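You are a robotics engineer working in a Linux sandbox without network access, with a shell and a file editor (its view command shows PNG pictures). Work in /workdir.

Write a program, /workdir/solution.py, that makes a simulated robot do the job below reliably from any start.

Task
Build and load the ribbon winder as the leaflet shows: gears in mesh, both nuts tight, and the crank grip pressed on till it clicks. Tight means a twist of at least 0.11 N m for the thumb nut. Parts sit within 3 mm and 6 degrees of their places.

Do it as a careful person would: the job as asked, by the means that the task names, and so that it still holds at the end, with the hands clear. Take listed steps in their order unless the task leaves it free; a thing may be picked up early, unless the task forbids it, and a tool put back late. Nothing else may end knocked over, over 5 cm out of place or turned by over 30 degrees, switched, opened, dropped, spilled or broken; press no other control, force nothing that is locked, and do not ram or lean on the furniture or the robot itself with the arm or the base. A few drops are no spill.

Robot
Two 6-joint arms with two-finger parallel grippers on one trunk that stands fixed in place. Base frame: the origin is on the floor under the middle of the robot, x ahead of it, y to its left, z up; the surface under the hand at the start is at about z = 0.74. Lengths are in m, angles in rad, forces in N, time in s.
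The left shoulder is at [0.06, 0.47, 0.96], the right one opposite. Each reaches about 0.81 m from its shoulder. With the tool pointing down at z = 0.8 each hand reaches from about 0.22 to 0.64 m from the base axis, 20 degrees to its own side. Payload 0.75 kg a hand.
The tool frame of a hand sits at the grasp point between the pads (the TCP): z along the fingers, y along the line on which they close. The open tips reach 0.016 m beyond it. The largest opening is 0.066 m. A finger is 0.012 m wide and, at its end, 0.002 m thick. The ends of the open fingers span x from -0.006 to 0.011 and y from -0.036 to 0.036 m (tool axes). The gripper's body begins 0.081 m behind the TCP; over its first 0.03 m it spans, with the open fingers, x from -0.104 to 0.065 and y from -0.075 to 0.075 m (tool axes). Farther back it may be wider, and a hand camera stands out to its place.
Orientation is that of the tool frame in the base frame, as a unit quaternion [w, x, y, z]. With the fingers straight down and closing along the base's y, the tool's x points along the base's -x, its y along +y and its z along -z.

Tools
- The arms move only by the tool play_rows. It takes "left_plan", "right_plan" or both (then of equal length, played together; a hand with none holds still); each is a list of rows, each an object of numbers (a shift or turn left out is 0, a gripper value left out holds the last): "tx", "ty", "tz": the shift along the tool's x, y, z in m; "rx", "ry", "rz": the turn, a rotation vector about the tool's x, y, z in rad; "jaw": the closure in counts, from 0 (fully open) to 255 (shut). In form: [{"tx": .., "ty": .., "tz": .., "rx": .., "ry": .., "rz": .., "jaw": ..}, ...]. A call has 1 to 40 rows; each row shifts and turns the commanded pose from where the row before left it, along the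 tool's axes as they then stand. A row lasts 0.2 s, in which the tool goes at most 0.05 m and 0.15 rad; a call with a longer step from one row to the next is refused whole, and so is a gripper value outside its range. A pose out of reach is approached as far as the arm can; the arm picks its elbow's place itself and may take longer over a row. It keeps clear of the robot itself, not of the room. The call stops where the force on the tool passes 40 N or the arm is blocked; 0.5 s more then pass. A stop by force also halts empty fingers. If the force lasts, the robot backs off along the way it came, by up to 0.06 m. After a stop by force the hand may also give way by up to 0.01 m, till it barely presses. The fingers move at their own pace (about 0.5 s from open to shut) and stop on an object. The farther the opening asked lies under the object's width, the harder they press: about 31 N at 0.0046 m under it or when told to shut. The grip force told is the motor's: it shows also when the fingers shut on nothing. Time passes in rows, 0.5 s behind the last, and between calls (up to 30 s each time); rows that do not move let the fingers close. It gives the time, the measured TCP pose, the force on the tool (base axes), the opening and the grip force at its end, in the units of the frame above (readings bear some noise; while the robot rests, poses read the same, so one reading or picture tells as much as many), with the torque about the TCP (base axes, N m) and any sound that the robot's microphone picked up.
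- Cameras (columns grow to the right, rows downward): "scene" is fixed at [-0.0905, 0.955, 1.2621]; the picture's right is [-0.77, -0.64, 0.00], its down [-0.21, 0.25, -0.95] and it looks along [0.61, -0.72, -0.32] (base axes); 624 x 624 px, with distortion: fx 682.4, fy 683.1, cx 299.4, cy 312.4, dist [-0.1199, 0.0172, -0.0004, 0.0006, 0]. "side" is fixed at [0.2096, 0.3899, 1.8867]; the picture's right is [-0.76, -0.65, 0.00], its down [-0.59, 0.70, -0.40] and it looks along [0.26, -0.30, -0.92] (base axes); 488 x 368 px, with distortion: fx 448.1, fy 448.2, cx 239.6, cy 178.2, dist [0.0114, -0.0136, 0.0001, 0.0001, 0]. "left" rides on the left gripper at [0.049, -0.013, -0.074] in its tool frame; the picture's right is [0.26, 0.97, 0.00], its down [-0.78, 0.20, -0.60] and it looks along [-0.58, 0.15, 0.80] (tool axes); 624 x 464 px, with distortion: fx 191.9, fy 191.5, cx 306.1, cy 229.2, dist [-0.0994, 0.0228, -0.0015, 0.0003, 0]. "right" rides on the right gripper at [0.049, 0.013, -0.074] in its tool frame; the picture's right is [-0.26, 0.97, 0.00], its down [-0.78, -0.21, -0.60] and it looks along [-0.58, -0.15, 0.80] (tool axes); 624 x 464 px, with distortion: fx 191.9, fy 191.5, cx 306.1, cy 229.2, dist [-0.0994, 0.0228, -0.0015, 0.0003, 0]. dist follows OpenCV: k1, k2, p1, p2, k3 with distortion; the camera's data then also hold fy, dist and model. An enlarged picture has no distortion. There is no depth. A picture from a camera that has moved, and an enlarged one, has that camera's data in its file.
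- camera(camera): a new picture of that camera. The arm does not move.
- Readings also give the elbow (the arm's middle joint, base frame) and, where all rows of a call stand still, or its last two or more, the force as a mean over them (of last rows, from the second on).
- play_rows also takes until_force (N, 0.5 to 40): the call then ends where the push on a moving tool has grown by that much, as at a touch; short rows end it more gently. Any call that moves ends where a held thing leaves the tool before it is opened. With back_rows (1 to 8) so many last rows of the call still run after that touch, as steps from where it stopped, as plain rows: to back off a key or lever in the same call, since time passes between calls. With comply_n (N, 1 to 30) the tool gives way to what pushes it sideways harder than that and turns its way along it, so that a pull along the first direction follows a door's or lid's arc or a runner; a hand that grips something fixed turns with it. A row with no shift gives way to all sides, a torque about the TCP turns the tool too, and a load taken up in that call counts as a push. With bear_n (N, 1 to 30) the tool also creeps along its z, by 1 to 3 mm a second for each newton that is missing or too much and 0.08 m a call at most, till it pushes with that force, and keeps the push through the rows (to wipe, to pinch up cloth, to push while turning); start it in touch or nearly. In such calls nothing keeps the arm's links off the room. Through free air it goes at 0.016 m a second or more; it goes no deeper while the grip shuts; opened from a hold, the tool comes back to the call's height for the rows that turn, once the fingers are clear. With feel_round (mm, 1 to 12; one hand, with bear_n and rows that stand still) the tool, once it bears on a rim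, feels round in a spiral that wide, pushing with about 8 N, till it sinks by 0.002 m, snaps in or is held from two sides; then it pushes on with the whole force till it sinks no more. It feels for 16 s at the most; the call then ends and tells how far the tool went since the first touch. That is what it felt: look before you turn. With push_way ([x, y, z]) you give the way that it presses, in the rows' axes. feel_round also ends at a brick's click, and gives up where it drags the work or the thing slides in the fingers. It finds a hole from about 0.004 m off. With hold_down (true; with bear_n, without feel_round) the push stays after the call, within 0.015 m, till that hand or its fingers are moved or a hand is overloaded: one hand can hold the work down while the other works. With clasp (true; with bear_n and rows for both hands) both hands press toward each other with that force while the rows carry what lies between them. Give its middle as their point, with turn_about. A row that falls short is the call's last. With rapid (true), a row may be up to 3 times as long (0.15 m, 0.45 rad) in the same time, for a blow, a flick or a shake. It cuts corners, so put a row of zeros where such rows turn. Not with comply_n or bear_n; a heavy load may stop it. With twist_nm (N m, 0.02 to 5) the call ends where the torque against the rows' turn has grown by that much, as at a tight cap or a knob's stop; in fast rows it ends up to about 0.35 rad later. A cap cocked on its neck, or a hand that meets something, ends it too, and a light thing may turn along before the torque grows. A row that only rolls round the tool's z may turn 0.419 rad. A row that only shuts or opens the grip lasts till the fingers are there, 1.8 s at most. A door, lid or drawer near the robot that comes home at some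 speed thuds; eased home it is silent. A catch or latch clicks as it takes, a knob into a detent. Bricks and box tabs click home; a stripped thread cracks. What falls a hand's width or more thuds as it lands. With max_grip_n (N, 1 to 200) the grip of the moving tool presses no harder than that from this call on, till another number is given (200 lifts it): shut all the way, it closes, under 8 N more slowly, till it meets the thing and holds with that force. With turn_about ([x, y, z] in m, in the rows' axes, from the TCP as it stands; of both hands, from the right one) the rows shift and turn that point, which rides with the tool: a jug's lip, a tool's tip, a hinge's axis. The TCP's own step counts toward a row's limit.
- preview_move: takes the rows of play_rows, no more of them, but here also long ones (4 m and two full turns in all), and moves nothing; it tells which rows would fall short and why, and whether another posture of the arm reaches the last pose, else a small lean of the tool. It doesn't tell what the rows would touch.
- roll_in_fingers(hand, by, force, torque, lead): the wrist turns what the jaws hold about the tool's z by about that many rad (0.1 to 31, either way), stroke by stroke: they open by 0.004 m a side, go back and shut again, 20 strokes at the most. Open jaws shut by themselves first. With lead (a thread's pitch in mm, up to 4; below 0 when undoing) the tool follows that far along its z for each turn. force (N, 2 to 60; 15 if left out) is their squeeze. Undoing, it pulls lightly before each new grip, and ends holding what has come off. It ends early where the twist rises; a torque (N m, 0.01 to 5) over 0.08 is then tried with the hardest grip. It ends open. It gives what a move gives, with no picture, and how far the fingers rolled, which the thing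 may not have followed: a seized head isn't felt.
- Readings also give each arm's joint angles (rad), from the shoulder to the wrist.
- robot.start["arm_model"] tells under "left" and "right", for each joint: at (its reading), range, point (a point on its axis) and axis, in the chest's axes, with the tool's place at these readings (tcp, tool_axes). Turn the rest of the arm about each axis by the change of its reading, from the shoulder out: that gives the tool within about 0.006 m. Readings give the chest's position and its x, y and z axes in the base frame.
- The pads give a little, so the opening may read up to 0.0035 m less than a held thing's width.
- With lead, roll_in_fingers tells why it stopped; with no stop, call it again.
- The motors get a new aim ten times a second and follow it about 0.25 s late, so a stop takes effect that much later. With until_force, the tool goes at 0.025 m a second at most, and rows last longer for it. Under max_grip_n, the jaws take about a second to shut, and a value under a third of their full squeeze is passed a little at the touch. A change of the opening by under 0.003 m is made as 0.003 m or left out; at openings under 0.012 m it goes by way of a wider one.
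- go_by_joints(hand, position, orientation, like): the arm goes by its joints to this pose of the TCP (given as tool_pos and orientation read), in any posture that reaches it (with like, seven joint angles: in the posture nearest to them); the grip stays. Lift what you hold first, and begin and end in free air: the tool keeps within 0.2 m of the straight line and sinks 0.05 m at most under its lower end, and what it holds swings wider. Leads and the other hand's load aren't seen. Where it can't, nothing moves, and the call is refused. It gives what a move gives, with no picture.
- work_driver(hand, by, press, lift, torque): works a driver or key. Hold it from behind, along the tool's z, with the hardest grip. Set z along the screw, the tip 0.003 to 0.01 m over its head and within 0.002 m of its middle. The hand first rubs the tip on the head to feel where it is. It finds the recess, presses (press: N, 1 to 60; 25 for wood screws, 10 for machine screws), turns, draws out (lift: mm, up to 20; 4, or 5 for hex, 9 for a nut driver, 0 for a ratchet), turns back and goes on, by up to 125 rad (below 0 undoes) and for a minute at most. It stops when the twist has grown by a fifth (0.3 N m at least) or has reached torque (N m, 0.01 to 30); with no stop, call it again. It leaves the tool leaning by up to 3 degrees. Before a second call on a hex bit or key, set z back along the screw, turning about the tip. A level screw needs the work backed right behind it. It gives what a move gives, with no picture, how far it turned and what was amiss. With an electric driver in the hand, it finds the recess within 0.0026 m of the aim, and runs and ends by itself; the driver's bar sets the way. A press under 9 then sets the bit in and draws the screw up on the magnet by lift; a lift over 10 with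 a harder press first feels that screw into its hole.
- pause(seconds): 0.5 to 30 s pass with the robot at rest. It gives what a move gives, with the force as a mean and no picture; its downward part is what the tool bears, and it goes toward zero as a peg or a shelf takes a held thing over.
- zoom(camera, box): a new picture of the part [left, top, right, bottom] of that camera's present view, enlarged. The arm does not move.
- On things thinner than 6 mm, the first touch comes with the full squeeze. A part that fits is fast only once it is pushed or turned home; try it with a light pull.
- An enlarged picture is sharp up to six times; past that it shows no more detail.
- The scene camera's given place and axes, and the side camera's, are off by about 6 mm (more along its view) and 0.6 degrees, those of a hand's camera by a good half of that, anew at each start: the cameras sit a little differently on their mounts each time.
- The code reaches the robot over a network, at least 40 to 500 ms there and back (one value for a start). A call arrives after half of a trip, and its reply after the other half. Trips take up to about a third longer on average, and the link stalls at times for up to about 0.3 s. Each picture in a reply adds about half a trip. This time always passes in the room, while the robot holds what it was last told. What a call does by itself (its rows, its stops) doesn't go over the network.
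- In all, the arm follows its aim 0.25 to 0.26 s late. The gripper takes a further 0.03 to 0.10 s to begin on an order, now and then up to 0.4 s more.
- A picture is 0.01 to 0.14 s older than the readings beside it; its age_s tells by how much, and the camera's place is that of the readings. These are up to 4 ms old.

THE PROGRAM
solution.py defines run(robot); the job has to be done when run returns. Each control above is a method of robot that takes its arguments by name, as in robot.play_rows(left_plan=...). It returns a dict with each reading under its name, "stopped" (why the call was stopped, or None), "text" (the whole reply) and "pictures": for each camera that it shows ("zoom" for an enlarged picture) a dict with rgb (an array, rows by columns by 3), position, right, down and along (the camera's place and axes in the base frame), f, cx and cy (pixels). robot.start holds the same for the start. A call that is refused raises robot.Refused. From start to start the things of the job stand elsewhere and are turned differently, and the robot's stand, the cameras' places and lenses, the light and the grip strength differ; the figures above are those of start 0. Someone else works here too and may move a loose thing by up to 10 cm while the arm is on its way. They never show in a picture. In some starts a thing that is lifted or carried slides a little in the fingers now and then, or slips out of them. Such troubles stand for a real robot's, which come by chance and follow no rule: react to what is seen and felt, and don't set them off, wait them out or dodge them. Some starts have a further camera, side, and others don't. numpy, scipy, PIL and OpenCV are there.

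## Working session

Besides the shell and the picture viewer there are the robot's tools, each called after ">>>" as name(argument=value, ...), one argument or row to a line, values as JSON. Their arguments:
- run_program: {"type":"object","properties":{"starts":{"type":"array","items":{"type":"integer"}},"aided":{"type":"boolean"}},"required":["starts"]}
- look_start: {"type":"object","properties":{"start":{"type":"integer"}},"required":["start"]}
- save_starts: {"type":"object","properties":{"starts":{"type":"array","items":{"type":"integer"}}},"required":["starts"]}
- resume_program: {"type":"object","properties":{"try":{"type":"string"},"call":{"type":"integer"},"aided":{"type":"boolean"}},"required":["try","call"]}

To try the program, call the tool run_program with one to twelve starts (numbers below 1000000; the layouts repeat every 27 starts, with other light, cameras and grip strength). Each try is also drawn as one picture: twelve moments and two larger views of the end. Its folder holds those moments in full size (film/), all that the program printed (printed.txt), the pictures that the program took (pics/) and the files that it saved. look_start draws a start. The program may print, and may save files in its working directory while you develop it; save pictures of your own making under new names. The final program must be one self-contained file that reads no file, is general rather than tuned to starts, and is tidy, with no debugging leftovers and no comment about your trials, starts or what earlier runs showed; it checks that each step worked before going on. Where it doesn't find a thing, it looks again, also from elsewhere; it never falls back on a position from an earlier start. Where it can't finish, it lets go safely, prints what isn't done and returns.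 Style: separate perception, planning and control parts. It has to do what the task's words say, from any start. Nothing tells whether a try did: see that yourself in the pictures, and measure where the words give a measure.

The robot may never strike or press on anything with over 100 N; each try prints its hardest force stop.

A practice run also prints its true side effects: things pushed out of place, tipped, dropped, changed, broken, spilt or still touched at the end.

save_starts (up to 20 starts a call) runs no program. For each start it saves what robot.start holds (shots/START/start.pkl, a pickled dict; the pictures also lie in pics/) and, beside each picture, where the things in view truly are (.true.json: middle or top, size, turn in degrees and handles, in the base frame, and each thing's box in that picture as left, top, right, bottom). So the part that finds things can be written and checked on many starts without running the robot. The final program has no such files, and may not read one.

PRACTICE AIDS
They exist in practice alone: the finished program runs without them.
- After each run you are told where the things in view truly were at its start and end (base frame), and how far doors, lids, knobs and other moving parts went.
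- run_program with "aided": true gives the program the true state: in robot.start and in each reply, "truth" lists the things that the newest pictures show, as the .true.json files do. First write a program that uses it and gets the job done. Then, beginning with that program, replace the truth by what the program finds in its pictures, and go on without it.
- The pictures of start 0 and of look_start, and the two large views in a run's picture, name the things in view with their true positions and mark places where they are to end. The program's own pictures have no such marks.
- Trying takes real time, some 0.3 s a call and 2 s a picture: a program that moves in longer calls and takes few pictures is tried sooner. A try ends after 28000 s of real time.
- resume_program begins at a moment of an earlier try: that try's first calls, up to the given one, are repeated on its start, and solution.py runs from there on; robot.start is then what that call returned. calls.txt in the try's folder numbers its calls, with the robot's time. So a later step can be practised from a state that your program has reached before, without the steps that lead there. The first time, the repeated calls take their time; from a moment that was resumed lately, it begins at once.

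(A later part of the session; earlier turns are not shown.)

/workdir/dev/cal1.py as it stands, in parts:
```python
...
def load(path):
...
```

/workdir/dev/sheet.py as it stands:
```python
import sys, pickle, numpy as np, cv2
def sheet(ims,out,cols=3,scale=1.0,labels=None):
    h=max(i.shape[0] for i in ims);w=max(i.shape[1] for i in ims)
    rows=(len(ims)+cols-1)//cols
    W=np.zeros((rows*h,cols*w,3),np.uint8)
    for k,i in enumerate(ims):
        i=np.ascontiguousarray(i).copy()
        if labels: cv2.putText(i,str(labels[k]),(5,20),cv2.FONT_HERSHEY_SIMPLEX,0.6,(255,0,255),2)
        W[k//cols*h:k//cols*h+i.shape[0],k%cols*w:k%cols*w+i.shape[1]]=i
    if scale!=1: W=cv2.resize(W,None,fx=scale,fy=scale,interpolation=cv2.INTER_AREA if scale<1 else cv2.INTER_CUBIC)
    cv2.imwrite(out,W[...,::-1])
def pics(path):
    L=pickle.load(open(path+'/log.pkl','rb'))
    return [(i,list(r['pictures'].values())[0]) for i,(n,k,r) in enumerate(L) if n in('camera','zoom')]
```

>>> run_program(
  starts=[20,21,22,23,24,25,26],
)

```text
start 20: the program ran to its end; ended at 1143 s after 531 calls; force stops 0; side effects: none; picture: runs/047_start20/film.png
truly, at the start (base frame, m): winder base middle [0.572, 0.018, 0.783], turned -109.0 degrees; large gear middle [0.589, -0.194, 0.766], turned 83.0 degrees; small gear middle [0.523, -0.293, 0.763], turned -169.0 degrees; geared spindle middle [0.609, 0.228, 0.785], turned -33.0 degrees; empty core middle [0.495, 0.24, 0.766], turned -90.0 degrees; top flange middle [0.62, 0.345, 0.76], turned -90.0 degrees; supply roll middle [0.516, 0.314, 0.766], turned -9.0 degrees; thumb nut middle [0.425, -0.389, 0.747], turned -58.0 degrees; thumb nut middle [0.582, -0.276, 0.76], turned 123.0 degrees; crank grip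 middle [0.731, -0.321, 0.747], turned -43.0 degrees; gear board middle [0.557, -0.239, 0.747], turned -89.0 degrees; spool board middle [0.555, 0.29, 0.747], turned -90.0 degrees
truly, at the end (base frame, m): winder base middle [0.354, -0.028, 0.783], turned -110.0 degrees; large gear middle [0.33, -0.096, 0.765], turned 105.0 degrees; small gear middle [0.346, -0.05, 0.762], turned -117.0 degrees; geared spindle middle [0.356, -0.022, 0.784], turned -65.0 degrees; empty core middle [0.357, -0.023, 0.79], turned -155.0 degrees; top flange middle [0.357, -0.023, 0.809], turned -140.0 degrees; supply roll middle [0.381, 0.045, 0.79], turned -95.0 degrees; thumb nut middle [0.33, -0.096, 0.784], turned 153.0 degrees; thumb nut middle [0.356, -0.022, 0.823], turned -59.0 degrees; crank grip middle [0.324, -0.076, 0.788], turned -84.0 degrees; hair clip box middle [0.31, -0.655, 0.756], turned -90.0 degrees; shipping label middle [0.415, -0.7, 0.815], turned -90.0 degrees; satin petal box middle [0.21, -0.655, 0.755], turned -91.0 degrees; label feeder middle [0.441, -0.7, 0.777], turned -90.0 degrees; spool board middle [0.555, 0.29, 0.747], turned -90.0 degrees; gear board middle [0.557, -0.238, 0.747], turned -89.0 degrees
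The winder is built and loaded.

start 21: the program ran to its end; ended at 974 s after 514 calls; force stops 0; side effects: none; picture: runs/047_start21/film.png
truly, at the start (base frame, m): winder base middle [0.58, -0.012, 0.783], turned -43.0 degrees; large gear middle [0.559, -0.242, 0.766], turned -54.0 degrees; small gear middle [0.613, -0.364, 0.763], turned -89.0 degrees; geared spindle middle [0.62, 0.19, 0.785], turned -90.0 degrees; empty core middle [0.495, 0.19, 0.766], turned -90.0 degrees; top flange middle [0.619, 0.26, 0.76], turned -89.0 degrees; supply roll middle [0.531, 0.28, 0.766], turned -65.0 degrees; thumb nut middle [0.407, -0.293, 0.749], turned 111.0 degrees; thumb nut middle [0.549, -0.329, 0.76], turned -153.0 degrees; crank grip middle [0.428, -0.247, 0.761], turned 76.0 degrees; spool board middle [0.555, 0.24, 0.747], turned -90.0 degrees; gear board middle [0.547, -0.305, 0.747], turned -89.0 degrees
truly, at the end (base frame, m): winder base middle [0.391, -0.059, 0.783], turned -28.0 degrees; large gear middle [0.455, -0.092, 0.765], turned 0.0 degrees; small gear middle [0.412, -0.069, 0.762], turned -103.0 degrees; geared spindle middle [0.385, -0.056, 0.784], turned -131.0 degrees; empty core middle [0.385, -0.056, 0.79], turned -131.0 degrees; top flange middle [0.385, -0.056, 0.809], turned -129.0 degrees; supply roll middle [0.322, -0.023, 0.79], turned -104.0 degrees; thumb nut middle [0.455, -0.092, 0.784], turned -51.0 degrees; thumb nut middle [0.385, -0.056, 0.823], turned 37.0 degrees; crank grip middle [0.476, -0.092, 0.788], turned -22.0 degrees; hair clip box middle [0.31, -0.705, 0.756], turned -90.0 degrees; satin petal box middle [0.21, -0.705, 0.755], turned -91.0 degrees; shipping label middle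 [0.415, -0.75, 0.815], turned -90.0 degrees; gear board middle [0.549, -0.305, 0.747], turned -89.0 degrees; label feeder middle [0.441, -0.75, 0.777], turned -90.0 degrees; spool board middle [0.555, 0.24, 0.747], turned -90.0 degrees
The winder is built and loaded.

start 22: the program ran to its end; ended at 1275 s after 624 calls; force stops 0; side effects: none; picture: runs/047_start22/film.png
truly, at the start (base frame, m): winder base middle [0.541, 0.018, 0.783], turned 95.0 degrees; large gear middle [0.615, -0.205, 0.766], turned -90.0 degrees; small gear middle [0.543, -0.227, 0.763], turned 97.0 degrees; geared spindle middle [0.609, 0.23, 0.785], turned -95.0 degrees; empty core middle [0.538, 0.231, 0.766], turned -22.0 degrees; top flange middle [0.579, 0.343, 0.76], turned 87.0 degrees; supply roll middle [0.494, 0.345, 0.766], turned -95.0 degrees; thumb nut middle [0.583, -0.138, 0.76], turned 103.0 degrees; thumb nut middle [0.596, -0.309, 0.76], turned -175.0 degrees; crank grip middle [0.392, -0.302, 0.747], turned -127.0 degrees; gear board middle [0.555, -0.25, 0.747], turned -90.0 degrees
truly, at the end (base frame, m): winder base middle [0.324, -0.068, 0.783], turned 115.0 degrees; large gear middle [0.294, -0.002, 0.765], turned -88.0 degrees; small gear middle [0.315, -0.046, 0.762], turned -178.0 degrees; geared spindle middle [0.327, -0.074, 0.784], turned -123.0 degrees; empty core middle [0.327, -0.074, 0.79], turned -66.0 degrees; top flange middle [0.328, -0.074, 0.809], turned 35.0 degrees; supply roll middle [0.357, -0.14, 0.79], turned 139.0 degrees; thumb nut middle [0.294, -0.003, 0.784], turned -35.0 degrees; thumb nut middle [0.327, -0.074, 0.823], turned 21.0 degrees; crank grip middle [0.295, -0.024, 0.788], turned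 -121.0 degrees; hair clip box middle [0.31, -0.655, 0.756], turned -90.0 degrees; shipping label middle [0.415, -0.7, 0.815], turned -90.0 degrees; satin petal box middle [0.21, -0.655, 0.755], turned -91.0 degrees; label feeder middle [0.441, -0.7, 0.777], turned -90.0 degrees; spool board middle [0.549, 0.286, 0.747], turned -95.0 degrees; gear board middle [0.555, -0.25, 0.747], turned -90.0 degrees
spindle nut, attempt 1: the spindle nut does not take the thread
The winder is built and loaded.

start 23: the program ran to its end; ended at 1104 s after 551 calls; force stops 0; side effects: none; picture: runs/047_start23/film.png
truly, at the start (base frame, m): winder base middle [0.531, 0.04, 0.783], turned -39.0 degrees; large gear middle [0.615, -0.205, 0.766], turned -90.0 degrees; small gear middle [0.62, -0.31, 0.763], turned -90.0 degrees; geared spindle middle [0.566, 0.255, 0.785], turned -167.0 degrees; empty core middle [0.495, 0.24, 0.766], turned -90.0 degrees; top flange middle [0.62, 0.345, 0.76], turned -90.0 degrees; supply roll middle [0.495, 0.345, 0.766], turned -90.0 degrees; thumb nut middle [0.415, -0.221, 0.749], turned 35.0 degrees; thumb nut middle [0.566, -0.293, 0.76], turned -147.0 degrees; crank grip middle [0.454, -0.094, 0.747], turned -161.0 degrees; spool board middle [0.555, 0.29, 0.747], turned -90.0 degrees; gear board middle [0.555, -0.25, 0.747], turned -90.0 degrees
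truly, at the end (base frame, m): winder base middle [0.337, -0.024, 0.783], turned -21.0 degrees; large gear middle [0.405, -0.049, 0.765], turned -92.0 degrees; small gear middle [0.36, -0.033, 0.762], turned -105.0 degrees; geared spindle middle [0.331, -0.022, 0.784], turned 166.0 degrees; empty core middle [0.331, -0.022, 0.79], turned -101.0 degrees; top flange middle [0.331, -0.022, 0.809], turned -147.0 degrees; supply roll middle [0.265, 0.002, 0.79], turned -111.0 degrees; thumb nut middle [0.405, -0.049, 0.784], turned -138.0 degrees; thumb nut middle [0.331, -0.022, 0.823], turned 35.0 degrees; crank grip middle [0.404, -0.071, 0.788], turned 119.0 degrees; hair clip box middle [0.31, -0.655, 0.756], turned -90.0 degrees; shipping label middle [0.415, -0.7, 0.815], turned -90.0 degrees; satin petal box middle [0.21, -0.655, 0.755], turned -91.0 degrees; label feeder middle [0.441, -0.7, 0.777], turned -90.0 degrees; spool board middle [0.555, 0.29, 0.747], turned -90.0 degrees; gear board middle [0.555, -0.25, 0.747], turned -90.0 degrees
The winder is built and loaded.

start 24: the program ran to its end; ended at 1378 s after 602 calls; force stops 0; side effects: none; picture: runs/047_start24/film.png
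truly, at the start (base frame, m): winder base middle [0.539, 0.013, 0.783], turned -105.0 degrees; large gear middle [0.586, -0.195, 0.766], turned 0.0 degrees; small gear middle [0.542, -0.312, 0.763], turned -86.0 degrees; geared spindle middle [0.62, 0.229, 0.785], turned -95.0 degrees; empty core middle [0.495, 0.24, 0.766], turned -95.0 degrees; top flange middle [0.618, 0.316, 0.76], turned 141.0 degrees; supply roll middle [0.504, 0.344, 0.766], turned -95.0 degrees; thumb nut middle [0.405, -0.072, 0.747], turned -52.0 degrees; thumb nut middle [0.51, -0.23, 0.76], turned 15.0 degrees; crank grip middle [0.395, -0.246, 0.747], turned -172.0 degrees; gear board middle [0.538, -0.254, 0.747], turned -91.0 degrees
truly, at the end (base frame, m): winder base middle [0.351, -0.025, 0.783], turned -112.0 degrees; large gear middle [0.325, -0.092, 0.765], turned 38.0 degrees; small gear middle [0.342, -0.047, 0.762], turned -56.0 degrees; geared spindle middle [0.354, -0.018, 0.784], turned -124.0 degrees; empty core middle [0.354, -0.018, 0.79], turned -124.0 degrees; top flange middle [0.354, -0.018, 0.809], turned 104.0 degrees; supply roll middle [0.38, 0.048, 0.79], turned 166.0 degrees; thumb nut middle [0.325, -0.091, 0.784], turned 110.0 degrees; thumb nut middle [0.354, -0.018, 0.823], turned -159.0 degrees; crank grip middle [0.341, -0.078, 0.788], turned -134.0 degrees; hair clip box middle [0.31, -0.655, 0.756], turned -90.0 degrees; shipping label middle [0.415, -0.7, 0.815], turned -90.0 degrees; satin petal box middle [0.21, -0.655, 0.755], turned -91.0 degrees; label feeder middle [0.441, -0.7, 0.777], turned -90.0 degrees; spool board middle [0.559, 0.284, 0.747], turned -95.0 degrees; gear board middle [0.538, -0.254, 0.747], turned -91.0 degrees
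small gear, attempt 1: the small gear does not sit in its place
The winder is built and loaded.

start 25: the program ran to its end; ended at 1411 s after 645 calls; force stops 0; side effects: none; picture: runs/047_start25/film.png
truly, at the start (base frame, m): winder base middle [0.51, 0.006, 0.783], turned -97.0 degrees; large gear middle [0.592, -0.299, 0.766], turned 85.0 degrees; small gear middle [0.52, -0.293, 0.763], turned 1.0 degrees; geared spindle middle [0.585, 0.226, 0.785], turned 86.0 degrees; empty core middle [0.495, 0.24, 0.766], turned -90.0 degrees; top flange middle [0.62, 0.345, 0.76], turned -90.0 degrees; supply roll middle [0.543, 0.323, 0.766], turned -85.0 degrees; thumb nut middle [0.603, 0.097, 0.747], turned -86.0 degrees; thumb nut middle [0.496, -0.247, 0.76], turned 92.0 degrees; crank grip middle [0.459, -0.404, 0.757], turned -111.0 degrees; gear board middle [0.527, -0.279, 0.747], turned -88.0 degrees; spool board middle [0.555, 0.29, 0.747], turned -90.0 degrees
truly, at the end (base frame, m): winder base middle [0.366, -0.033, 0.783], turned -102.0 degrees; large gear middle [0.35, -0.103, 0.765], turned 89.0 degrees; small gear middle [0.36, -0.056, 0.762], turned 62.0 degrees; geared spindle middle [0.368, -0.026, 0.784], turned 21.0 degrees; empty core middle [0.368, -0.026, 0.79], turned -159.0 degrees; top flange middle [0.367, -0.026, 0.809], turned -168.0 degrees; supply roll middle [0.383, 0.043, 0.79], turned -163.0 degrees; thumb nut middle [0.367, -0.026, 0.823], turned 69.0 degrees; thumb nut middle [0.35, -0.103, 0.784], turned -87.0 degrees; crank grip middle [0.351, -0.082, 0.788], turned -10.0 degrees; hair clip box middle [0.31, -0.655, 0.756], turned -90.0 degrees; shipping label middle [0.415, -0.7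, 0.815], turned -90.0 degrees; satin petal box middle [0.21, -0.655, 0.755], turned -91.0 degrees; label feeder middle [0.441, -0.7, 0.777], turned -90.0 degrees; gear board middle [0.527, -0.279, 0.747], turned -88.0 degrees; spool board middle [0.555, 0.29, 0.747], turned -90.0 degrees
crank grip, attempt 1: the crank grip does not click
crank grip, attempt 2: the crank grip does not click
The winder is built and loaded.

start 26: the program ran to its end; ended at 1348 s after 619 calls; force stops 0; side effects: none; picture: runs/047_start26/film.png
truly, at the start (base frame, m): winder base middle [0.566, 0.048, 0.783], turned -159.0 degrees; large gear middle [0.605, -0.185, 0.766], turned -84.0 degrees; small gear middle [0.573, -0.273, 0.763], turned 136.0 degrees; geared spindle middle [0.619, 0.233, 0.785], turned -89.0 degrees; empty core middle [0.493, 0.246, 0.766], turned -97.0 degrees; top flange middle [0.618, 0.338, 0.76], turned -89.0 degrees; supply roll middle [0.523, 0.325, 0.766], turned 171.0 degrees; thumb nut middle [0.586, -0.404, 0.747], turned -92.0 degrees; thumb nut middle [0.514, -0.21, 0.76], turned -57.0 degrees; crank grip middle [0.699, -0.218, 0.747], turned 32.0 degrees; gear board middle [0.55, -0.237, 0.747], turned -84.0 degrees; spool board middle [0.554, 0.282, 0.747], turned -89.0 degrees
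truly, at the end (base frame, m): winder base middle [0.404, -0.063, 0.783], turned -157.0 degrees; large gear middle [0.337, -0.091, 0.765], turned -54.0 degrees; small gear middle [0.382, -0.072, 0.762], turned 156.0 degrees; geared spindle middle [0.41, -0.06, 0.784], turned -129.0 degrees; empty core middle [0.41, -0.061, 0.79], turned -169.0 degrees; top flange middle [0.41, -0.06, 0.809], turned -148.0 degrees; supply roll middle [0.523, 0.325, 0.766], turned 171.0 degrees; thumb nut middle [0.41, -0.061, 0.823], turned 100.0 degrees; thumb nut middle [0.337, -0.091, 0.784], turned 127.0 degrees; crank grip middle [0.699, -0.218, 0.747], turned 32.0 degrees; hair clip box middle [0.31, -0.655, 0.756], turned -90.0 degrees; shipping label middle [0.415, -0.7, 0.815], turned -90.0 degrees; satin petal box middle [0.21, -0.655, 0.755], turned -91.0 degrees; label feeder middle [0.441, -0.7, 0.777], turned -90.0 degrees; spool board middle [0.554, 0.282, 0.747], turned -89.0 degrees; gear board middle [0.55, -0.237, 0.747], turned -84.0 degrees
crank grip, attempt 1: the crank grip lies where no hand can take it
crank grip, attempt 2: the crank grip lies where no hand can take it
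crank grip, attempt 3: the crank grip lies where no hand can take it
crank grip, attempt 4: the crank grip lies where no hand can take it
crank grip, attempt 5: the crank grip lies where no hand can take it
crank grip, attempt 6: the crank grip lies where no hand can take it
crank grip, attempt 7: the crank grip lies where no hand can take it
crank grip, attempt 8: the crank grip lies where no hand can take it
Stopped: the crank grip could not be fitted.
Not done: crank grip, supply roll.
```

View /workdir/runs/047_start26/film.png

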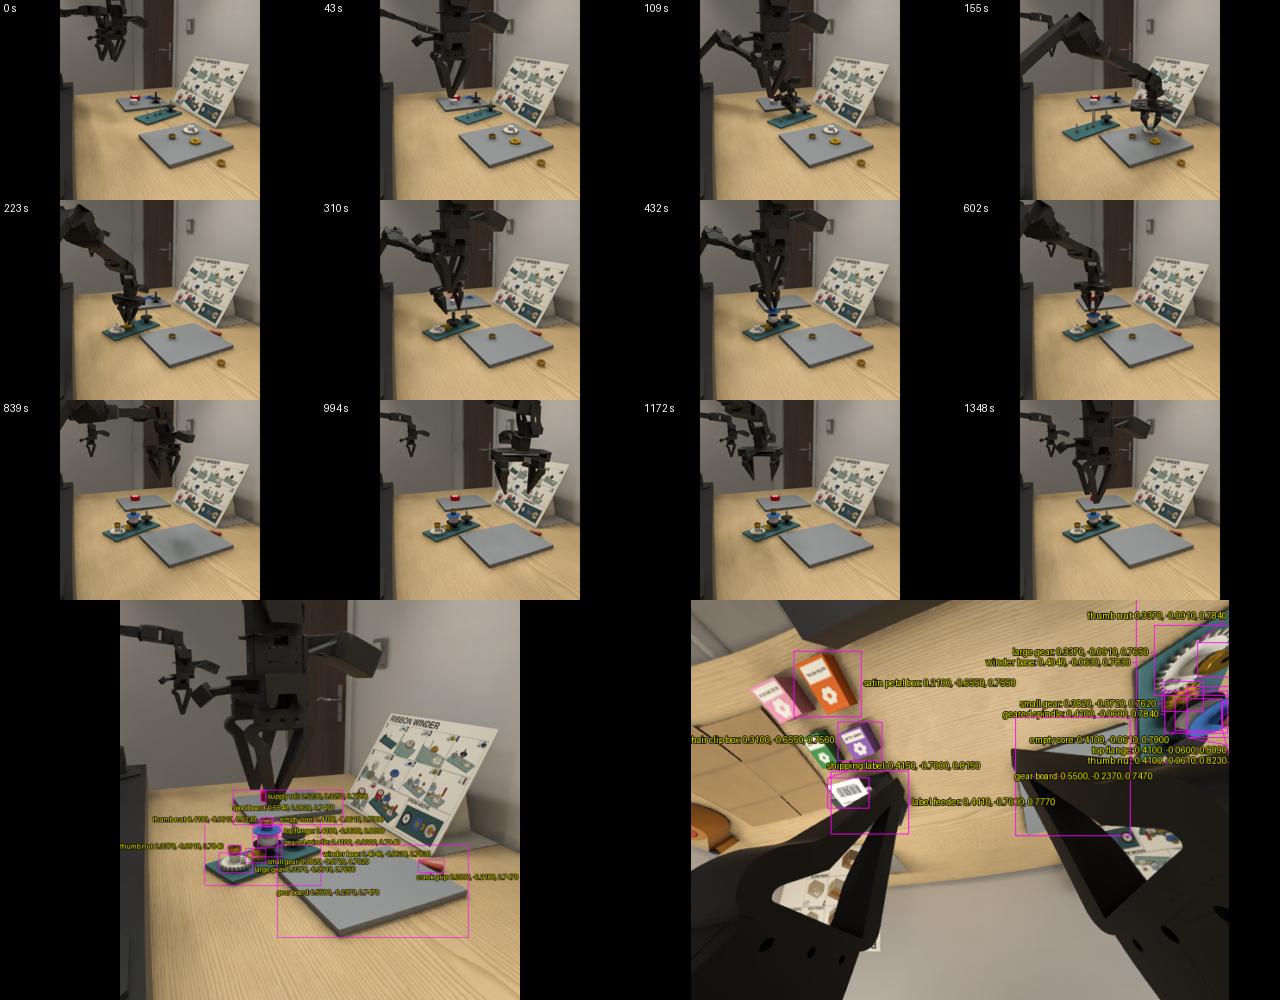

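```bash
cd /workdir; ls runs/047_start26; ls runs/047_start26/pics | grep png | tail -50 | tr '\n' ' '; sed -n 440,520p runs/047_start26/calls.txt | cut -c1-140; cat dev/load.py; cat dev/build.sh; ls dev
```

```text
calls.txt
film
film.png
pics
printed.txt
solution.py
548_right.png 551_zoom.png 555_right.png 559_zoom.png 562_zoom.png 564_zoom.png 566_right.png 568_right.png 570_right.png 572_right.png 574_right.png 576_right.png 578_right.png 582_zoom.png 586_right.png 589_zoom.png 592_zoom.png 594_zoom.png 596_right.png 598_right.png 600_right.png 602_right.png 604_right.png 606_right.png 608_right.png 612_zoom.png 616_right.png 619_zoom.png 622_zoom.png 624_zoom.png 626_right.png 628_right.png 630_right.png 632_right.png 634_right.png 636_right.png 639_right.png 642_zoom.png 646_right.png 649_zoom.png 652_zoom.png 654_zoom.png 656_right.png 658_right.png 660_right.png 662_right.png 665_right.png 667_right.png 669_right.png 672_zoom.png 440 861.5 s play_rows
441 865.4 s play_rows
442 865.6 s zoom
443 876.0 s play_rows
444 879.5 s play_rows
445 882.9 s play_rows
446 883.0 s camera
447 885.8 s play_rows
448 887.6 s play_rows
449 887.8 s zoom
450 889.0 s play_rows
451 892.2 s play_rows
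452 892.3 s zoom
453 898.7 s play_rows
454 898.9 s zoom
455 903.0 s play_rows
456 903.1 s camera
457 907.9 s play_rows
458 908.1 s camera
459 910.4 s play_rows
460 910.6 s camera
461 914.8 s play_rows
462 914.9 s camera
463 920.9 s play_rows
464 921.1 s camera
465 924.9 s play_rows
466 925.0 s camera
467 928.0 s play_rows
468 928.1 s camera
469 941.5 s play_rows
470 945.5 s play_rows
471 945.6 s zoom
472 955.5 s play_rows
473 959.0 s play_rows
474 963.0 s play_rows
475 963.1 s camera
476 965.9 s play_rows
477 967.9 s play_rows
478 968.0 s zoom
479 969.4 s play_rows
480 972.5 s play_rows
481 972.6 s zoom
482 978.9 s play_rows
483 979.1 s zoom
484 982.7 s play_rows
485 982.9 s camera
486 987.7 s play_rows
487 987.8 s camera
488 990.2 s play_rows
489 990.3 s camera
490 994.5 s play_rows
491 994.7 s camera
492 1000.6 s play_rows
493 1000.8 s camera
494 1004.6 s play_rows
495 1004.7 s camera
496 1007.7 s play_rows
497 1007.9 s camera
498 1022.8 s play_rows
499 1026.8 s play_rows
500 1026.9 s zoom
501 1037.6 s play_rows
502 1040.9 s play_rows
503 1044.2 s play_rows
504 1044.4 s camera
505 1047.2 s play_rows
506 1049.1 s play_rows
507 1049.2 s zoom
508 1050.6 s play_rows
509 1053.7 s play_rows
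510 1053.8 s zoom
511 1060.4 s play_rows
512 1060.6 s zoom
513 1064.2 s play_rows
514 1064.3 s camera
515 1069.1 s play_rows
516 1069.3 s camera
517 1071.6 s play_rows
518 1071.8 s camera
519 1076.0 s play_rows
520 1076.1 s camera
import sys,glob,pickle,time; sys.path.insert(0,'/workdir/dev')
from sheet import sheet
def source(upto=99): return ''.join(open(f).read() for f in sorted(glob.glob('/workdir/src/*.py')) if int(f.split('/')[-1][:2])<=upto)
open('/tmp/sol_dev.py','w').write(source()); sys.path.insert(0,'/tmp')
import sol_dev; sol_dev.note=lambda *a:None
from sol_dev import *
np.set_printoptions(suppress=True,linewidth=190,precision=2)
def load_survey(path):
    L=pickle.load(open(path+'/log.pkl','rb'));S=L[0][2];M={h:ArmModel(h,S) for h in SIDES};V=[];F={};th={};last=S
    for n,a,r in L:
        if n=='note' and a[0] in('cal','found'): break
        if r and 'time_s' in r: last=r
        if r and 'truth' in r: 
            c={}
            for t in r['truth']: c.setdefault(t['name'],[]).append(t)
            for k in c:
                if len(c[k])>=len(th.get(k,[])): th[k]=c[k]
        if n=='camera': V.append(View(r['pictures'][a['camera']],M[a['camera']],last))
        if n=='zoom' and a['camera'] not in F: F[a['camera']]=View(r['pictures']['zoom'],M[a['camera']],last)
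    return M,V,F,th
def draw(v,items,scale=1,mask=False):
    im=np.clip(v.image,0,255).astype(np.uint8)
    if mask:
        g=np.dstack(np.meshgrid(np.arange(v.size[0]*1.),np.arange(v.size[1]*1.)));im[~v.clear(g,5),2]+=70
    im=cv2.resize(im,None,fx=scale,fy=scale,interpolation=cv2.INTER_CUBIC)
    for px,col in items:
        for u in px: cv2.circle(im,tuple(np.round(((u+.5)*scale-.5)*8).astype(int).tolist()),6,col,-1,cv2.LINE_AA,3)
    return im
def calib(p):
    M,V,F,th=load_survey(p);ok=[calibrate_mount(F[h]) for h in M]
    for v in V: v.update()
    for h in M: balance_white(M[h],[v for v in V if v.model is M[h]])
    return M,V,F,th,calibrate_arms(list(M.values()),list(F.values()),V),ok
def plot(series,w=760,h=160):
    im=np.full((h,w,3),255,np.uint8);lo=min(np.min(s) for s in series)-1;hi=max(np.max(s) for s in series)+1
    for g in np.arange(np.ceil(lo/10)*10,hi,10): y=int((hi-g)/(hi-lo)*h);cv2.line(im,(0,y),(w,y),(220,220,220));cv2.putText(im,'%d'%g,(0,y),0,.35,(0,0,0))
    for s,c in zip(series,((0,0,255),(255,0,0),(0,160,0))):
        P=np.c_[np.linspace(20,w-5,len(s)),(hi-np.array(s))/(hi-lo)*h].astype(np.int32);cv2.polylines(im,[P],False,c,1,cv2.LINE_AA)
        for p in P: cv2.circle(im,tuple(p.tolist()),2,c,-1)
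    return im
def load_views(path):
    "all views of a run with the logged calibration; each has .tag (last note) and .i"
    L=[l for l in pickle.load(open(path+'/log.pkl','rb')) if l[0]!='note' or isinstance(l[1][0],str)];S=L[0][2];M={h:ArmModel(h,S) for h in SIDES};last=S;V=[];tag=None;poses=None
    for n,a,r in L:
        if n=='note' and a[0]=='cal':
            poses=a[2]
            for h in M: M[h].errors,M[h].tint=a[1][h]
    for i,(n,a,r) in enumerate(L):
        if n=='note': tag=a
        elif 'time_s' in r: last=r
        if n in('camera','zoom') and a['camera'] in M:
            v=View(list(r['pictures'].values())[0],M[a['camera']],last);v.tag=tag;v.i=i;v.kind=n;V.append(v)
    return M,V,poses,L
def n0(L): return next((a[1] for n,a,r in L if n=='note' and a[0]=='n0'),0)
cd /workdir; cat src/*.py dev/logger.py dev/$1.py > solution.py; python -m py_compile solution.py && rm -rf __pycache__
basefit.py
build.sh
cal007.pkl
cal1.py
cal2.py
cases.py
cmds.py
dims.py
e10.py
e11.py
e12.py
e13.py
e14.py
e15.py
e16.py
e17.py
e18.py
e19.py
e2.py
e20.py
e21.py
e22.py
e23.py
e24.py
e3.py
e4.py
e5.py
e6.py
e7.py
e8.py
e9.py
final.py
fing.py
fing2.py
full.py
geo.py
geo2.py
heldgrip.py
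jt.py
jumps.py
kin.py
load.py
logger.py
multi.py
plans.py
scenes007.pkl
sheet.py
show.py
sum.py
surv.py
sync.py
t.py
t2.py
t3.py
towtest.py
tr.py
trace.py
vis.py
wr.py
```

```bash
cd /workdir; python - <<'E'
from PIL import Image
fs=['runs/047_start26/pics/%s.png'%n for n in ('559_zoom','562_zoom','564_zoom','582_zoom','586_right','589_zoom')]
W=Image.new('RGB',(624*3,464*2))
for k,f in enumerate(fs): W.paste(Image.open(f).convert('RGB'),(k%3*624,k//3*464))
W.resize((1404,696)).save('/tmp/a.png')
E
cat dev/plans.py; cat dev/logger.py dev/full.py
```

```text
from surv import *
S=pickle.load(open('/tmp/scenes.pkl','rb'))
st=pickle.load(open('shots/0/start.pkl','rb'));M=[ArmModel(h,st) for h in SIDES]
def scene(k):
    poses,base,P=S[k];sc=Scene(poses[:2],base)
    for p,T in zip(sc.parts,P): p.pose=T
    if not base_in_reach(M,sc.base,.02): sc.base=plan_drag(sc,M)[-1]
    for p in sc.parts[:5]: p.pose,p.mounted=sc.seat(p),True
    return sc
def ds(m,p):
    if m is None: return 'NONE'
    T=m.take.pose;d=twist_between(p.pose,T@inv(m.take.grasp))
    return '%s t%.0f s%.0f w%.0f o%.0f c%.1f>%s'%(m.take.model.side[0],np.arccos(-T[2,2])/DEG,np.arcsin(T[2,1])/DEG,m.take.width/MM,m.take.opening/MM,m.cost,'l%.0f'%(lean_of(m.goal)/DEG) if m.staging else 'seat')
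def chain(sc,p):
    out=[];t0=time.time()
    for i in range(5):
        m=plan_fetch(sc,M,p);out.append(ds(m,p))
        if m is None or not m.staging: break
        p.pose=m.goal if lean_of(m.goal)>85*DEG else sc.ground().resting(p.shape,shift(*m.goal[:3,3]))
    return ' ; '.join(out)+' %.0fs'%(time.time()-t0)
if __name__=='__main__':
    K=pickle.load(open('/tmp/gripcases.pkl','rb'))
    for path,n,v,sc,p,a,t in K:
        if n in(432,412):
            old=sc.parts;sc.parts=make_kit()
            for q,o in zip(sc.parts,old): q.pose,q.mounted=o.pose,o.mounted
            p=sc.parts[7];p.pose=fit_silhouette(v,sc,p,apply(a[3],p.middle),.02)[0];print(path,chain(sc,p))
    for path,n,v,sc,p,a,t in pickle.load(open('/tmp/cases.pkl','rb')):
        if (path[4:],n) in(('start7',347),('start6',333)):
            old=sc.parts;i=old.index(p);sc.parts=make_kit()
            for q,o in zip(sc.parts,old): q.pose,q.mounted=o.pose,o.mounted
            p=sc.parts[i];p.pose=fit_part([v],sc,p,apply(a[3],p.middle),.009,.6)[0];print(path,chain(sc,p))
    for xy in((.676,-.114),):
        for az in range(0,360,30):
            sc=scene(3);p=sc.parts[7];p.pose=sc.ground().resting(GRIP,frame(rz(az*DEG)@ry(89*DEG),(*xy,.75))@shift(*-p.middle));print(xy,az,'z%.0f'%(p.centre[2]/MM),chain(sc,p))

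import pickle
LOG=[]
class Logger:
    def __init__(s,robot):
        s._r=robot;s.start=robot.start;s.Refused=robot.Refused;LOG.append(('start',{},robot.start));s.n=0
    def __getattr__(s,n):
        def f(**k):
            r=getattr(s._r,n)(**k);LOG.append((n,k,r));s.n+=1;return r
        return f
def _f(a):
    if isinstance(a,np.ndarray) and a.shape==(4,4): return '<%.1f %.1f %.1f y%.0f l%.1f>'%(*(a[:3,3]/MM),yaw_of(a)/DEG,lean_of(a)/DEG)
    if isinstance(a,np.ndarray) and a.shape==(6,): return '(%.1f %.1f %.1f|%.1f %.1f %.1f)'%(*(a[:3]/DEG),*(a[3:]/MM))
    if isinstance(a,np.ndarray) and a.shape==(3,): return '[%.1f %.1f %.1f]'%tuple(a/MM if abs(a).max()<.2 else a)
    if isinstance(a,float): return '%.4g'%a
    return str(a)
NOTES=[];N0=[0]
def ncalls(): return N0[0]+sum(l[0] not in('note','start') for l in LOG)
def note(*a):
    a=a if isinstance(a[0],str) else ('-',*a)
    LOG.append(('note',a,None));NOTES.append('%d %s'%(ncalls(),' '.join(map(_f,a))))
def dump():
    pickle.dump(LOG,open('log.pkl','wb'));open('notes.txt','w').write('\n'.join(NOTES)+'\n')
def save_state(job,name,extra=None):
    n=ncalls();sc=job.scene;note('state',name)
    pickle.dump(dict(arms={h:(a.model.errors,a.model.tint,a.model.given_mount,a.model.shoulder,a.lens,a.command,a.lag,a.doubt) for h,a in job.arms.items()},boards=sc.boards,base=sc.base,parts=[(p.pose,p.mounted) for p in sc.parts],start=job.start0,n=n,extra=extra,reply=job.link.reply),open('state_%s.pkl'%name,'wb'))
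def load_state(robot,path,n=None):
    S=pickle.load(open(path,'rb'));now=robot.start;robot.start=S['start'];job=Job(robot);job.link.reply=now if 'time_s' in now else S.get('reply') or job.link.call('pause',seconds=.5);job.extra=S.get('extra');job.start0=S['start'];LOG[0]=('start',{},S['start']);LOG.append(('pause',{},job.link.reply));N0[0]=S.get('n',n)-1;note('n0',N0[0]);NOTES.pop()
    for h,a in job.arms.items(): a.model.errors,a.model.tint,a.model.given_mount,a.model.shoulder,a.lens,a.command,a.lag,a.doubt=S['arms'][h]
    job.scene=Scene(S['boards'],S['base'])
    for p,(T,m) in zip(job.scene.parts,S['parts']): p.pose,p.mounted=T,m
    note('cal',{h:(a.model.errors,a.model.tint) for h,a in job.arms.items()},S['boards']+[S['base']]);NOTES.pop()
    return job
def begin(robot):
    job=Job(robot);job.start0=robot.start;job.survey()
    note('cal',{h:(a.model.errors,a.model.tint) for h,a in job.arms.items()},job.scene.boards+[job.scene.base]);NOTES.pop();save_state(job,'survey');return job

def truth(job,name):
    return [(*t['centre'],t.get('yaw'),t.get('tilt')) for t in job.link.reply.get('truth',[]) if t['name']==name]
def guarded(f):
    def run(robot):
        try: f(Logger(robot))
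        except Exception:
            import traceback;print(traceback.format_exc()[-900:])
        finally: dump()
    return run
def extra_text(r): return [l for l in r['text'].split('\n') if not l.startswith(('left_','right_','chest','time_s')) and 'joints allow' not in l]
_run,_survey,_mount=run,Job.survey,Job.mount
def _s(job):
    _survey(job);note('cal',{h:(a.model.errors,a.model.tint) for h,a in job.arms.items()},job.scene.boards+[job.scene.base]);NOTES.pop()
    note('found',*[p.pose for p in job.scene.parts]);save_state(job,'survey')
def _m(job,part):
    _mount(job,part);note('done',part.name,job.link.reply['time_s'],*truth(job,part.name if part.shape is not NUT else 'thumb nut'));save_state(job,part.name.replace(' ','_'))
Job.survey,Job.mount=_s,_m
@guarded
def run(robot):
    Job.start0=robot.start;_run(robot)
```

View /tmp/a.png

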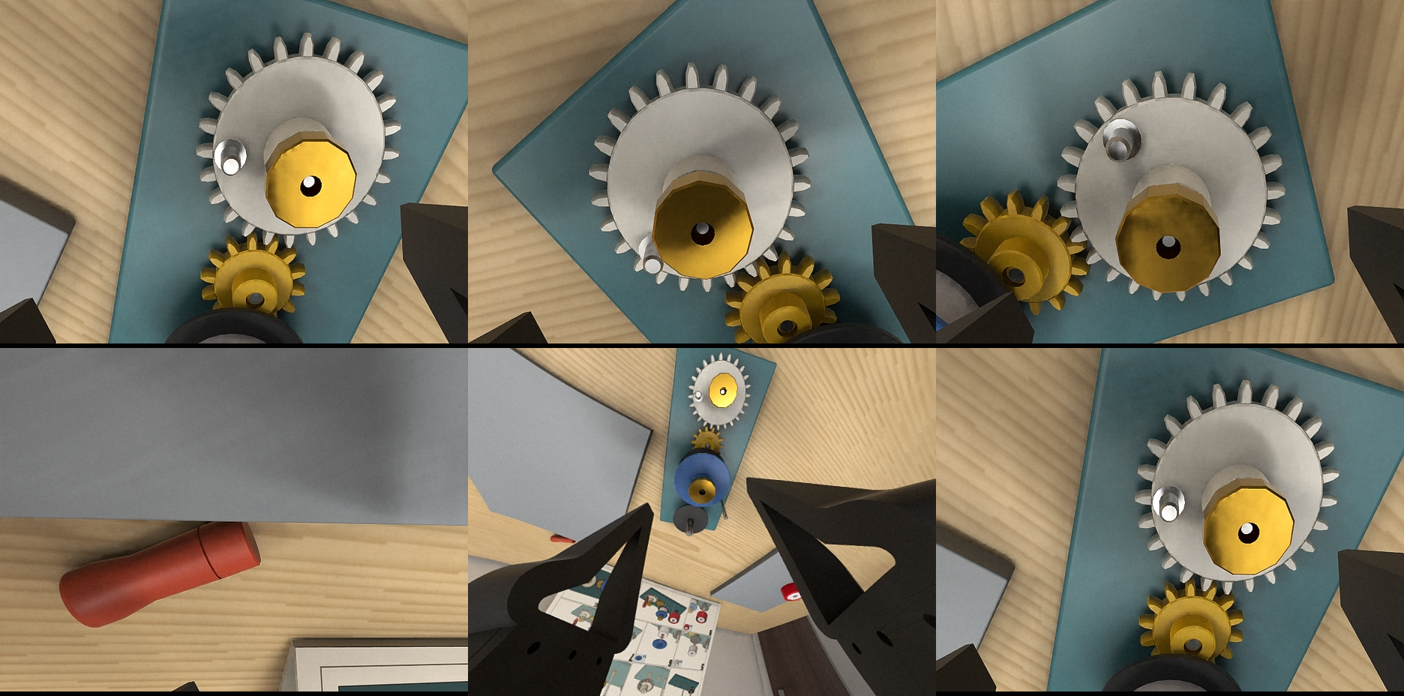

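```bash
cd /workdir; sh dev/build.sh full; python - <<'E'
import glob,re,json
# where the grips and nuts lay at the start in each layout seen so far
for k in range(27):
    fs=glob.glob('shots/%d/pics/*.true.json'%k)
    T={}
    for f in fs:
        J=json.load(open(f))
        for t in (J if isinstance(J,list) else J.get('things',[])):
            if t['name'] in('crank grip','gear board'): T[t['name']]=t
    if T: print(k,{n:{a:b for a,b in t.items() if a in('centre','yaw','tilt','turn','middle')} for n,t in T.items()})
E
```

```text
0 {'crank grip': {'centre': [0.387, -0.277, 0.747], 'yaw': -113.0, 'tilt': 89}, 'gear board': {'centre': [0.555, -0.25, 0.747], 'yaw': -90.0, 'tilt': 0}}
1 {'crank grip': {'centre': [0.385, -0.268, 0.747], 'yaw': -176.0, 'tilt': 89}, 'gear board': {'centre': [0.555, -0.25, 0.747], 'yaw': -90.0, 'tilt': 0}}
2 {'crank grip': {'centre': [0.689, -0.101, 0.754], 'yaw': 97.0, 'tilt': 110}, 'gear board': {'centre': [0.604, -0.242, 0.747], 'yaw': -85.0, 'tilt': 0}}
3 {'crank grip': {'centre': [0.459, -0.201, 0.747], 'yaw': 83.0, 'tilt': 89}, 'gear board': {'centre': [0.54, -0.38, 0.747], 'yaw': -89.0, 'tilt': 0}}
4 {'crank grip': {'centre': [0.637, -0.075, 0.747], 'yaw': 152.0, 'tilt': 89}}
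5 {'crank grip': {'centre': [0.411, -0.172, 0.747], 'yaw': -119.0, 'tilt': 89}, 'gear board': {'centre': [0.552, -0.348, 0.747], 'yaw': -91.0, 'tilt': 0}}
6 {'crank grip': {'centre': [0.419, -0.297, 0.758], 'yaw': 162.0, 'tilt': 120}, 'gear board': {'centre': [0.555, -0.25, 0.747], 'yaw': -90.0, 'tilt': 0}}
7 {'crank grip': {'centre': [0.392, -0.234, 0.747], 'yaw': 177.0, 'tilt': 89}, 'gear board': {'centre': [0.549, -0.244, 0.747], 'yaw': -91.0, 'tilt': 0}}
8 {'crank grip': {'centre': [0.435, -0.402, 0.761], 'yaw': 158.0, 'tilt': 88}, 'gear board': {'centre': [0.555, -0.35, 0.747], 'yaw': -90.0, 'tilt': 0}}
9 {'crank grip': {'centre': [0.594, -0.388, 0.747], 'yaw': -92.0, 'tilt': 89}, 'gear board': {'centre': [0.535, -0.255, 0.747], 'yaw': -90.0, 'tilt': 0}}
10 {'crank grip': {'centre': [0.702, -0.385, 0.747], 'yaw': 121.0, 'tilt': 89}}
11 {'crank grip': {'centre': [0.526, -0.383, 0.747], 'yaw': 145.0, 'tilt': 89}, 'gear board': {'centre': [0.55, -0.241, 0.747], 'yaw': -91.0, 'tilt': 0}}
12 {'crank grip': {'centre': [0.501, -0.316, 0.761], 'yaw': -126.0, 'tilt': 88}, 'gear board': {'centre': [0.614, -0.346, 0.747], 'yaw': -97.0, 'tilt': 0}}
13 {'crank grip': {'centre': [0.583, -0.501, 0.747], 'yaw': 163.0, 'tilt': 89}, 'gear board': {'centre': [0.568, -0.349, 0.747], 'yaw': -93.0, 'tilt': 0}}
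14 {'crank grip': {'centre': [0.615, -0.168, 0.761], 'yaw': -53.0, 'tilt': 88}}
15 {'crank grip': {'centre': [0.483, -0.256, 0.761], 'yaw': 175.0, 'tilt': 88}, 'gear board': {'centre': [0.562, -0.296, 0.747], 'yaw': -94.0, 'tilt': 0}}
16 {'crank grip': {'centre': [0.676, -0.114, 0.747], 'yaw': 165.0, 'tilt': 89}}
17 {'crank grip': {'centre': [0.533, -0.187, 0.761], 'yaw': -93.0, 'tilt': 88}, 'gear board': {'centre': [0.535, -0.263, 0.747], 'yaw': -98.0, 'tilt': 0}}
18 {'crank grip': {'centre': [0.71, -0.268, 0.747], 'yaw': -145.0, 'tilt': 89}, 'gear board': {'centre': [0.555, -0.25, 0.747], 'yaw': -90.0, 'tilt': 0}}
19 {'crank grip': {'centre': [0.719, -0.366, 0.747], 'yaw': 130.0, 'tilt': 89}, 'gear board': {'centre': [0.555, -0.3, 0.747], 'yaw': -90.0, 'tilt': 0}}
```

>>> run_program(
  starts=[26],
  aided=true,
)

```text
start 26: the program ran to its end; ended at 1380 s after 638 calls; force stops 0; side effects: none; picture: runs/048_start26/film.png
truly, at the start (base frame, m): winder base middle [0.566, 0.048, 0.783], turned -159.0 degrees; large gear middle [0.605, -0.185, 0.766], turned -84.0 degrees; small gear middle [0.573, -0.273, 0.763], turned 136.0 degrees; geared spindle middle [0.619, 0.233, 0.785], turned -89.0 degrees; empty core middle [0.493, 0.246, 0.766], turned -97.0 degrees; top flange middle [0.618, 0.338, 0.76], turned -89.0 degrees; supply roll middle [0.523, 0.325, 0.766], turned 171.0 degrees; thumb nut middle [0.586, -0.404, 0.747], turned -92.0 degrees; thumb nut middle [0.514, -0.21, 0.76], turned -57.0 degrees; crank grip middle [0.699, -0.218, 0.747], turned 32.0 degrees; gear board middle [0.55, -0.237, 0.747], turned -84.0 degrees; spool board middle [0.554, 0.282, 0.747], turned -89.0 degrees
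truly, at the end (base frame, m): winder base middle [0.402, -0.066, 0.783], turned -156.0 degrees; large gear middle [0.336, -0.095, 0.765], turned -90.0 degrees; small gear middle [0.38, -0.076, 0.762], turned 171.0 degrees; geared spindle middle [0.408, -0.063, 0.784], turned -115.0 degrees; empty core middle [0.408, -0.063, 0.79], turned -115.0 degrees; top flange middle [0.408, -0.063, 0.809], turned -138.0 degrees; supply roll middle [0.523, 0.325, 0.766], turned 171.0 degrees; thumb nut middle [0.408, -0.063, 0.823], turned 98.0 degrees; thumb nut middle [0.336, -0.095, 0.784], turned 125.0 degrees; crank grip middle [0.699, -0.218, 0.747], turned 32.0 degrees; hair clip box middle [0.31, -0.655, 0.756], turned -90.0 degrees; shipping label middle [0.415, -0.7, 0.815], turned -90.0 degrees; satin petal box middle [0.21, -0.655, 0.755], turned -91.0 degrees; label feeder middle [0.441, -0.7, 0.777], turned -90.0 degrees; spool board middle [0.554, 0.282, 0.747], turned -89.0 degrees; gear board middle [0.55, -0.237, 0.747], turned -84.0 degrees
crank grip, attempt 1: the crank grip lies where no hand can take it
crank grip, attempt 2: the crank grip lies where no hand can take it
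crank grip, attempt 3: the crank grip lies where no hand can take it
crank grip, attempt 4: the crank grip lies where no hand can take it
crank grip, attempt 5: the crank grip lies where no hand can take it
crank grip, attempt 6: the crank grip lies where no hand can take it
crank grip, attempt 7: the crank grip lies where no hand can take it
crank grip, attempt 8: the crank grip lies where no hand can take it
Stopped: the crank grip could not be fitted.
Not done: crank grip, supply roll.
```

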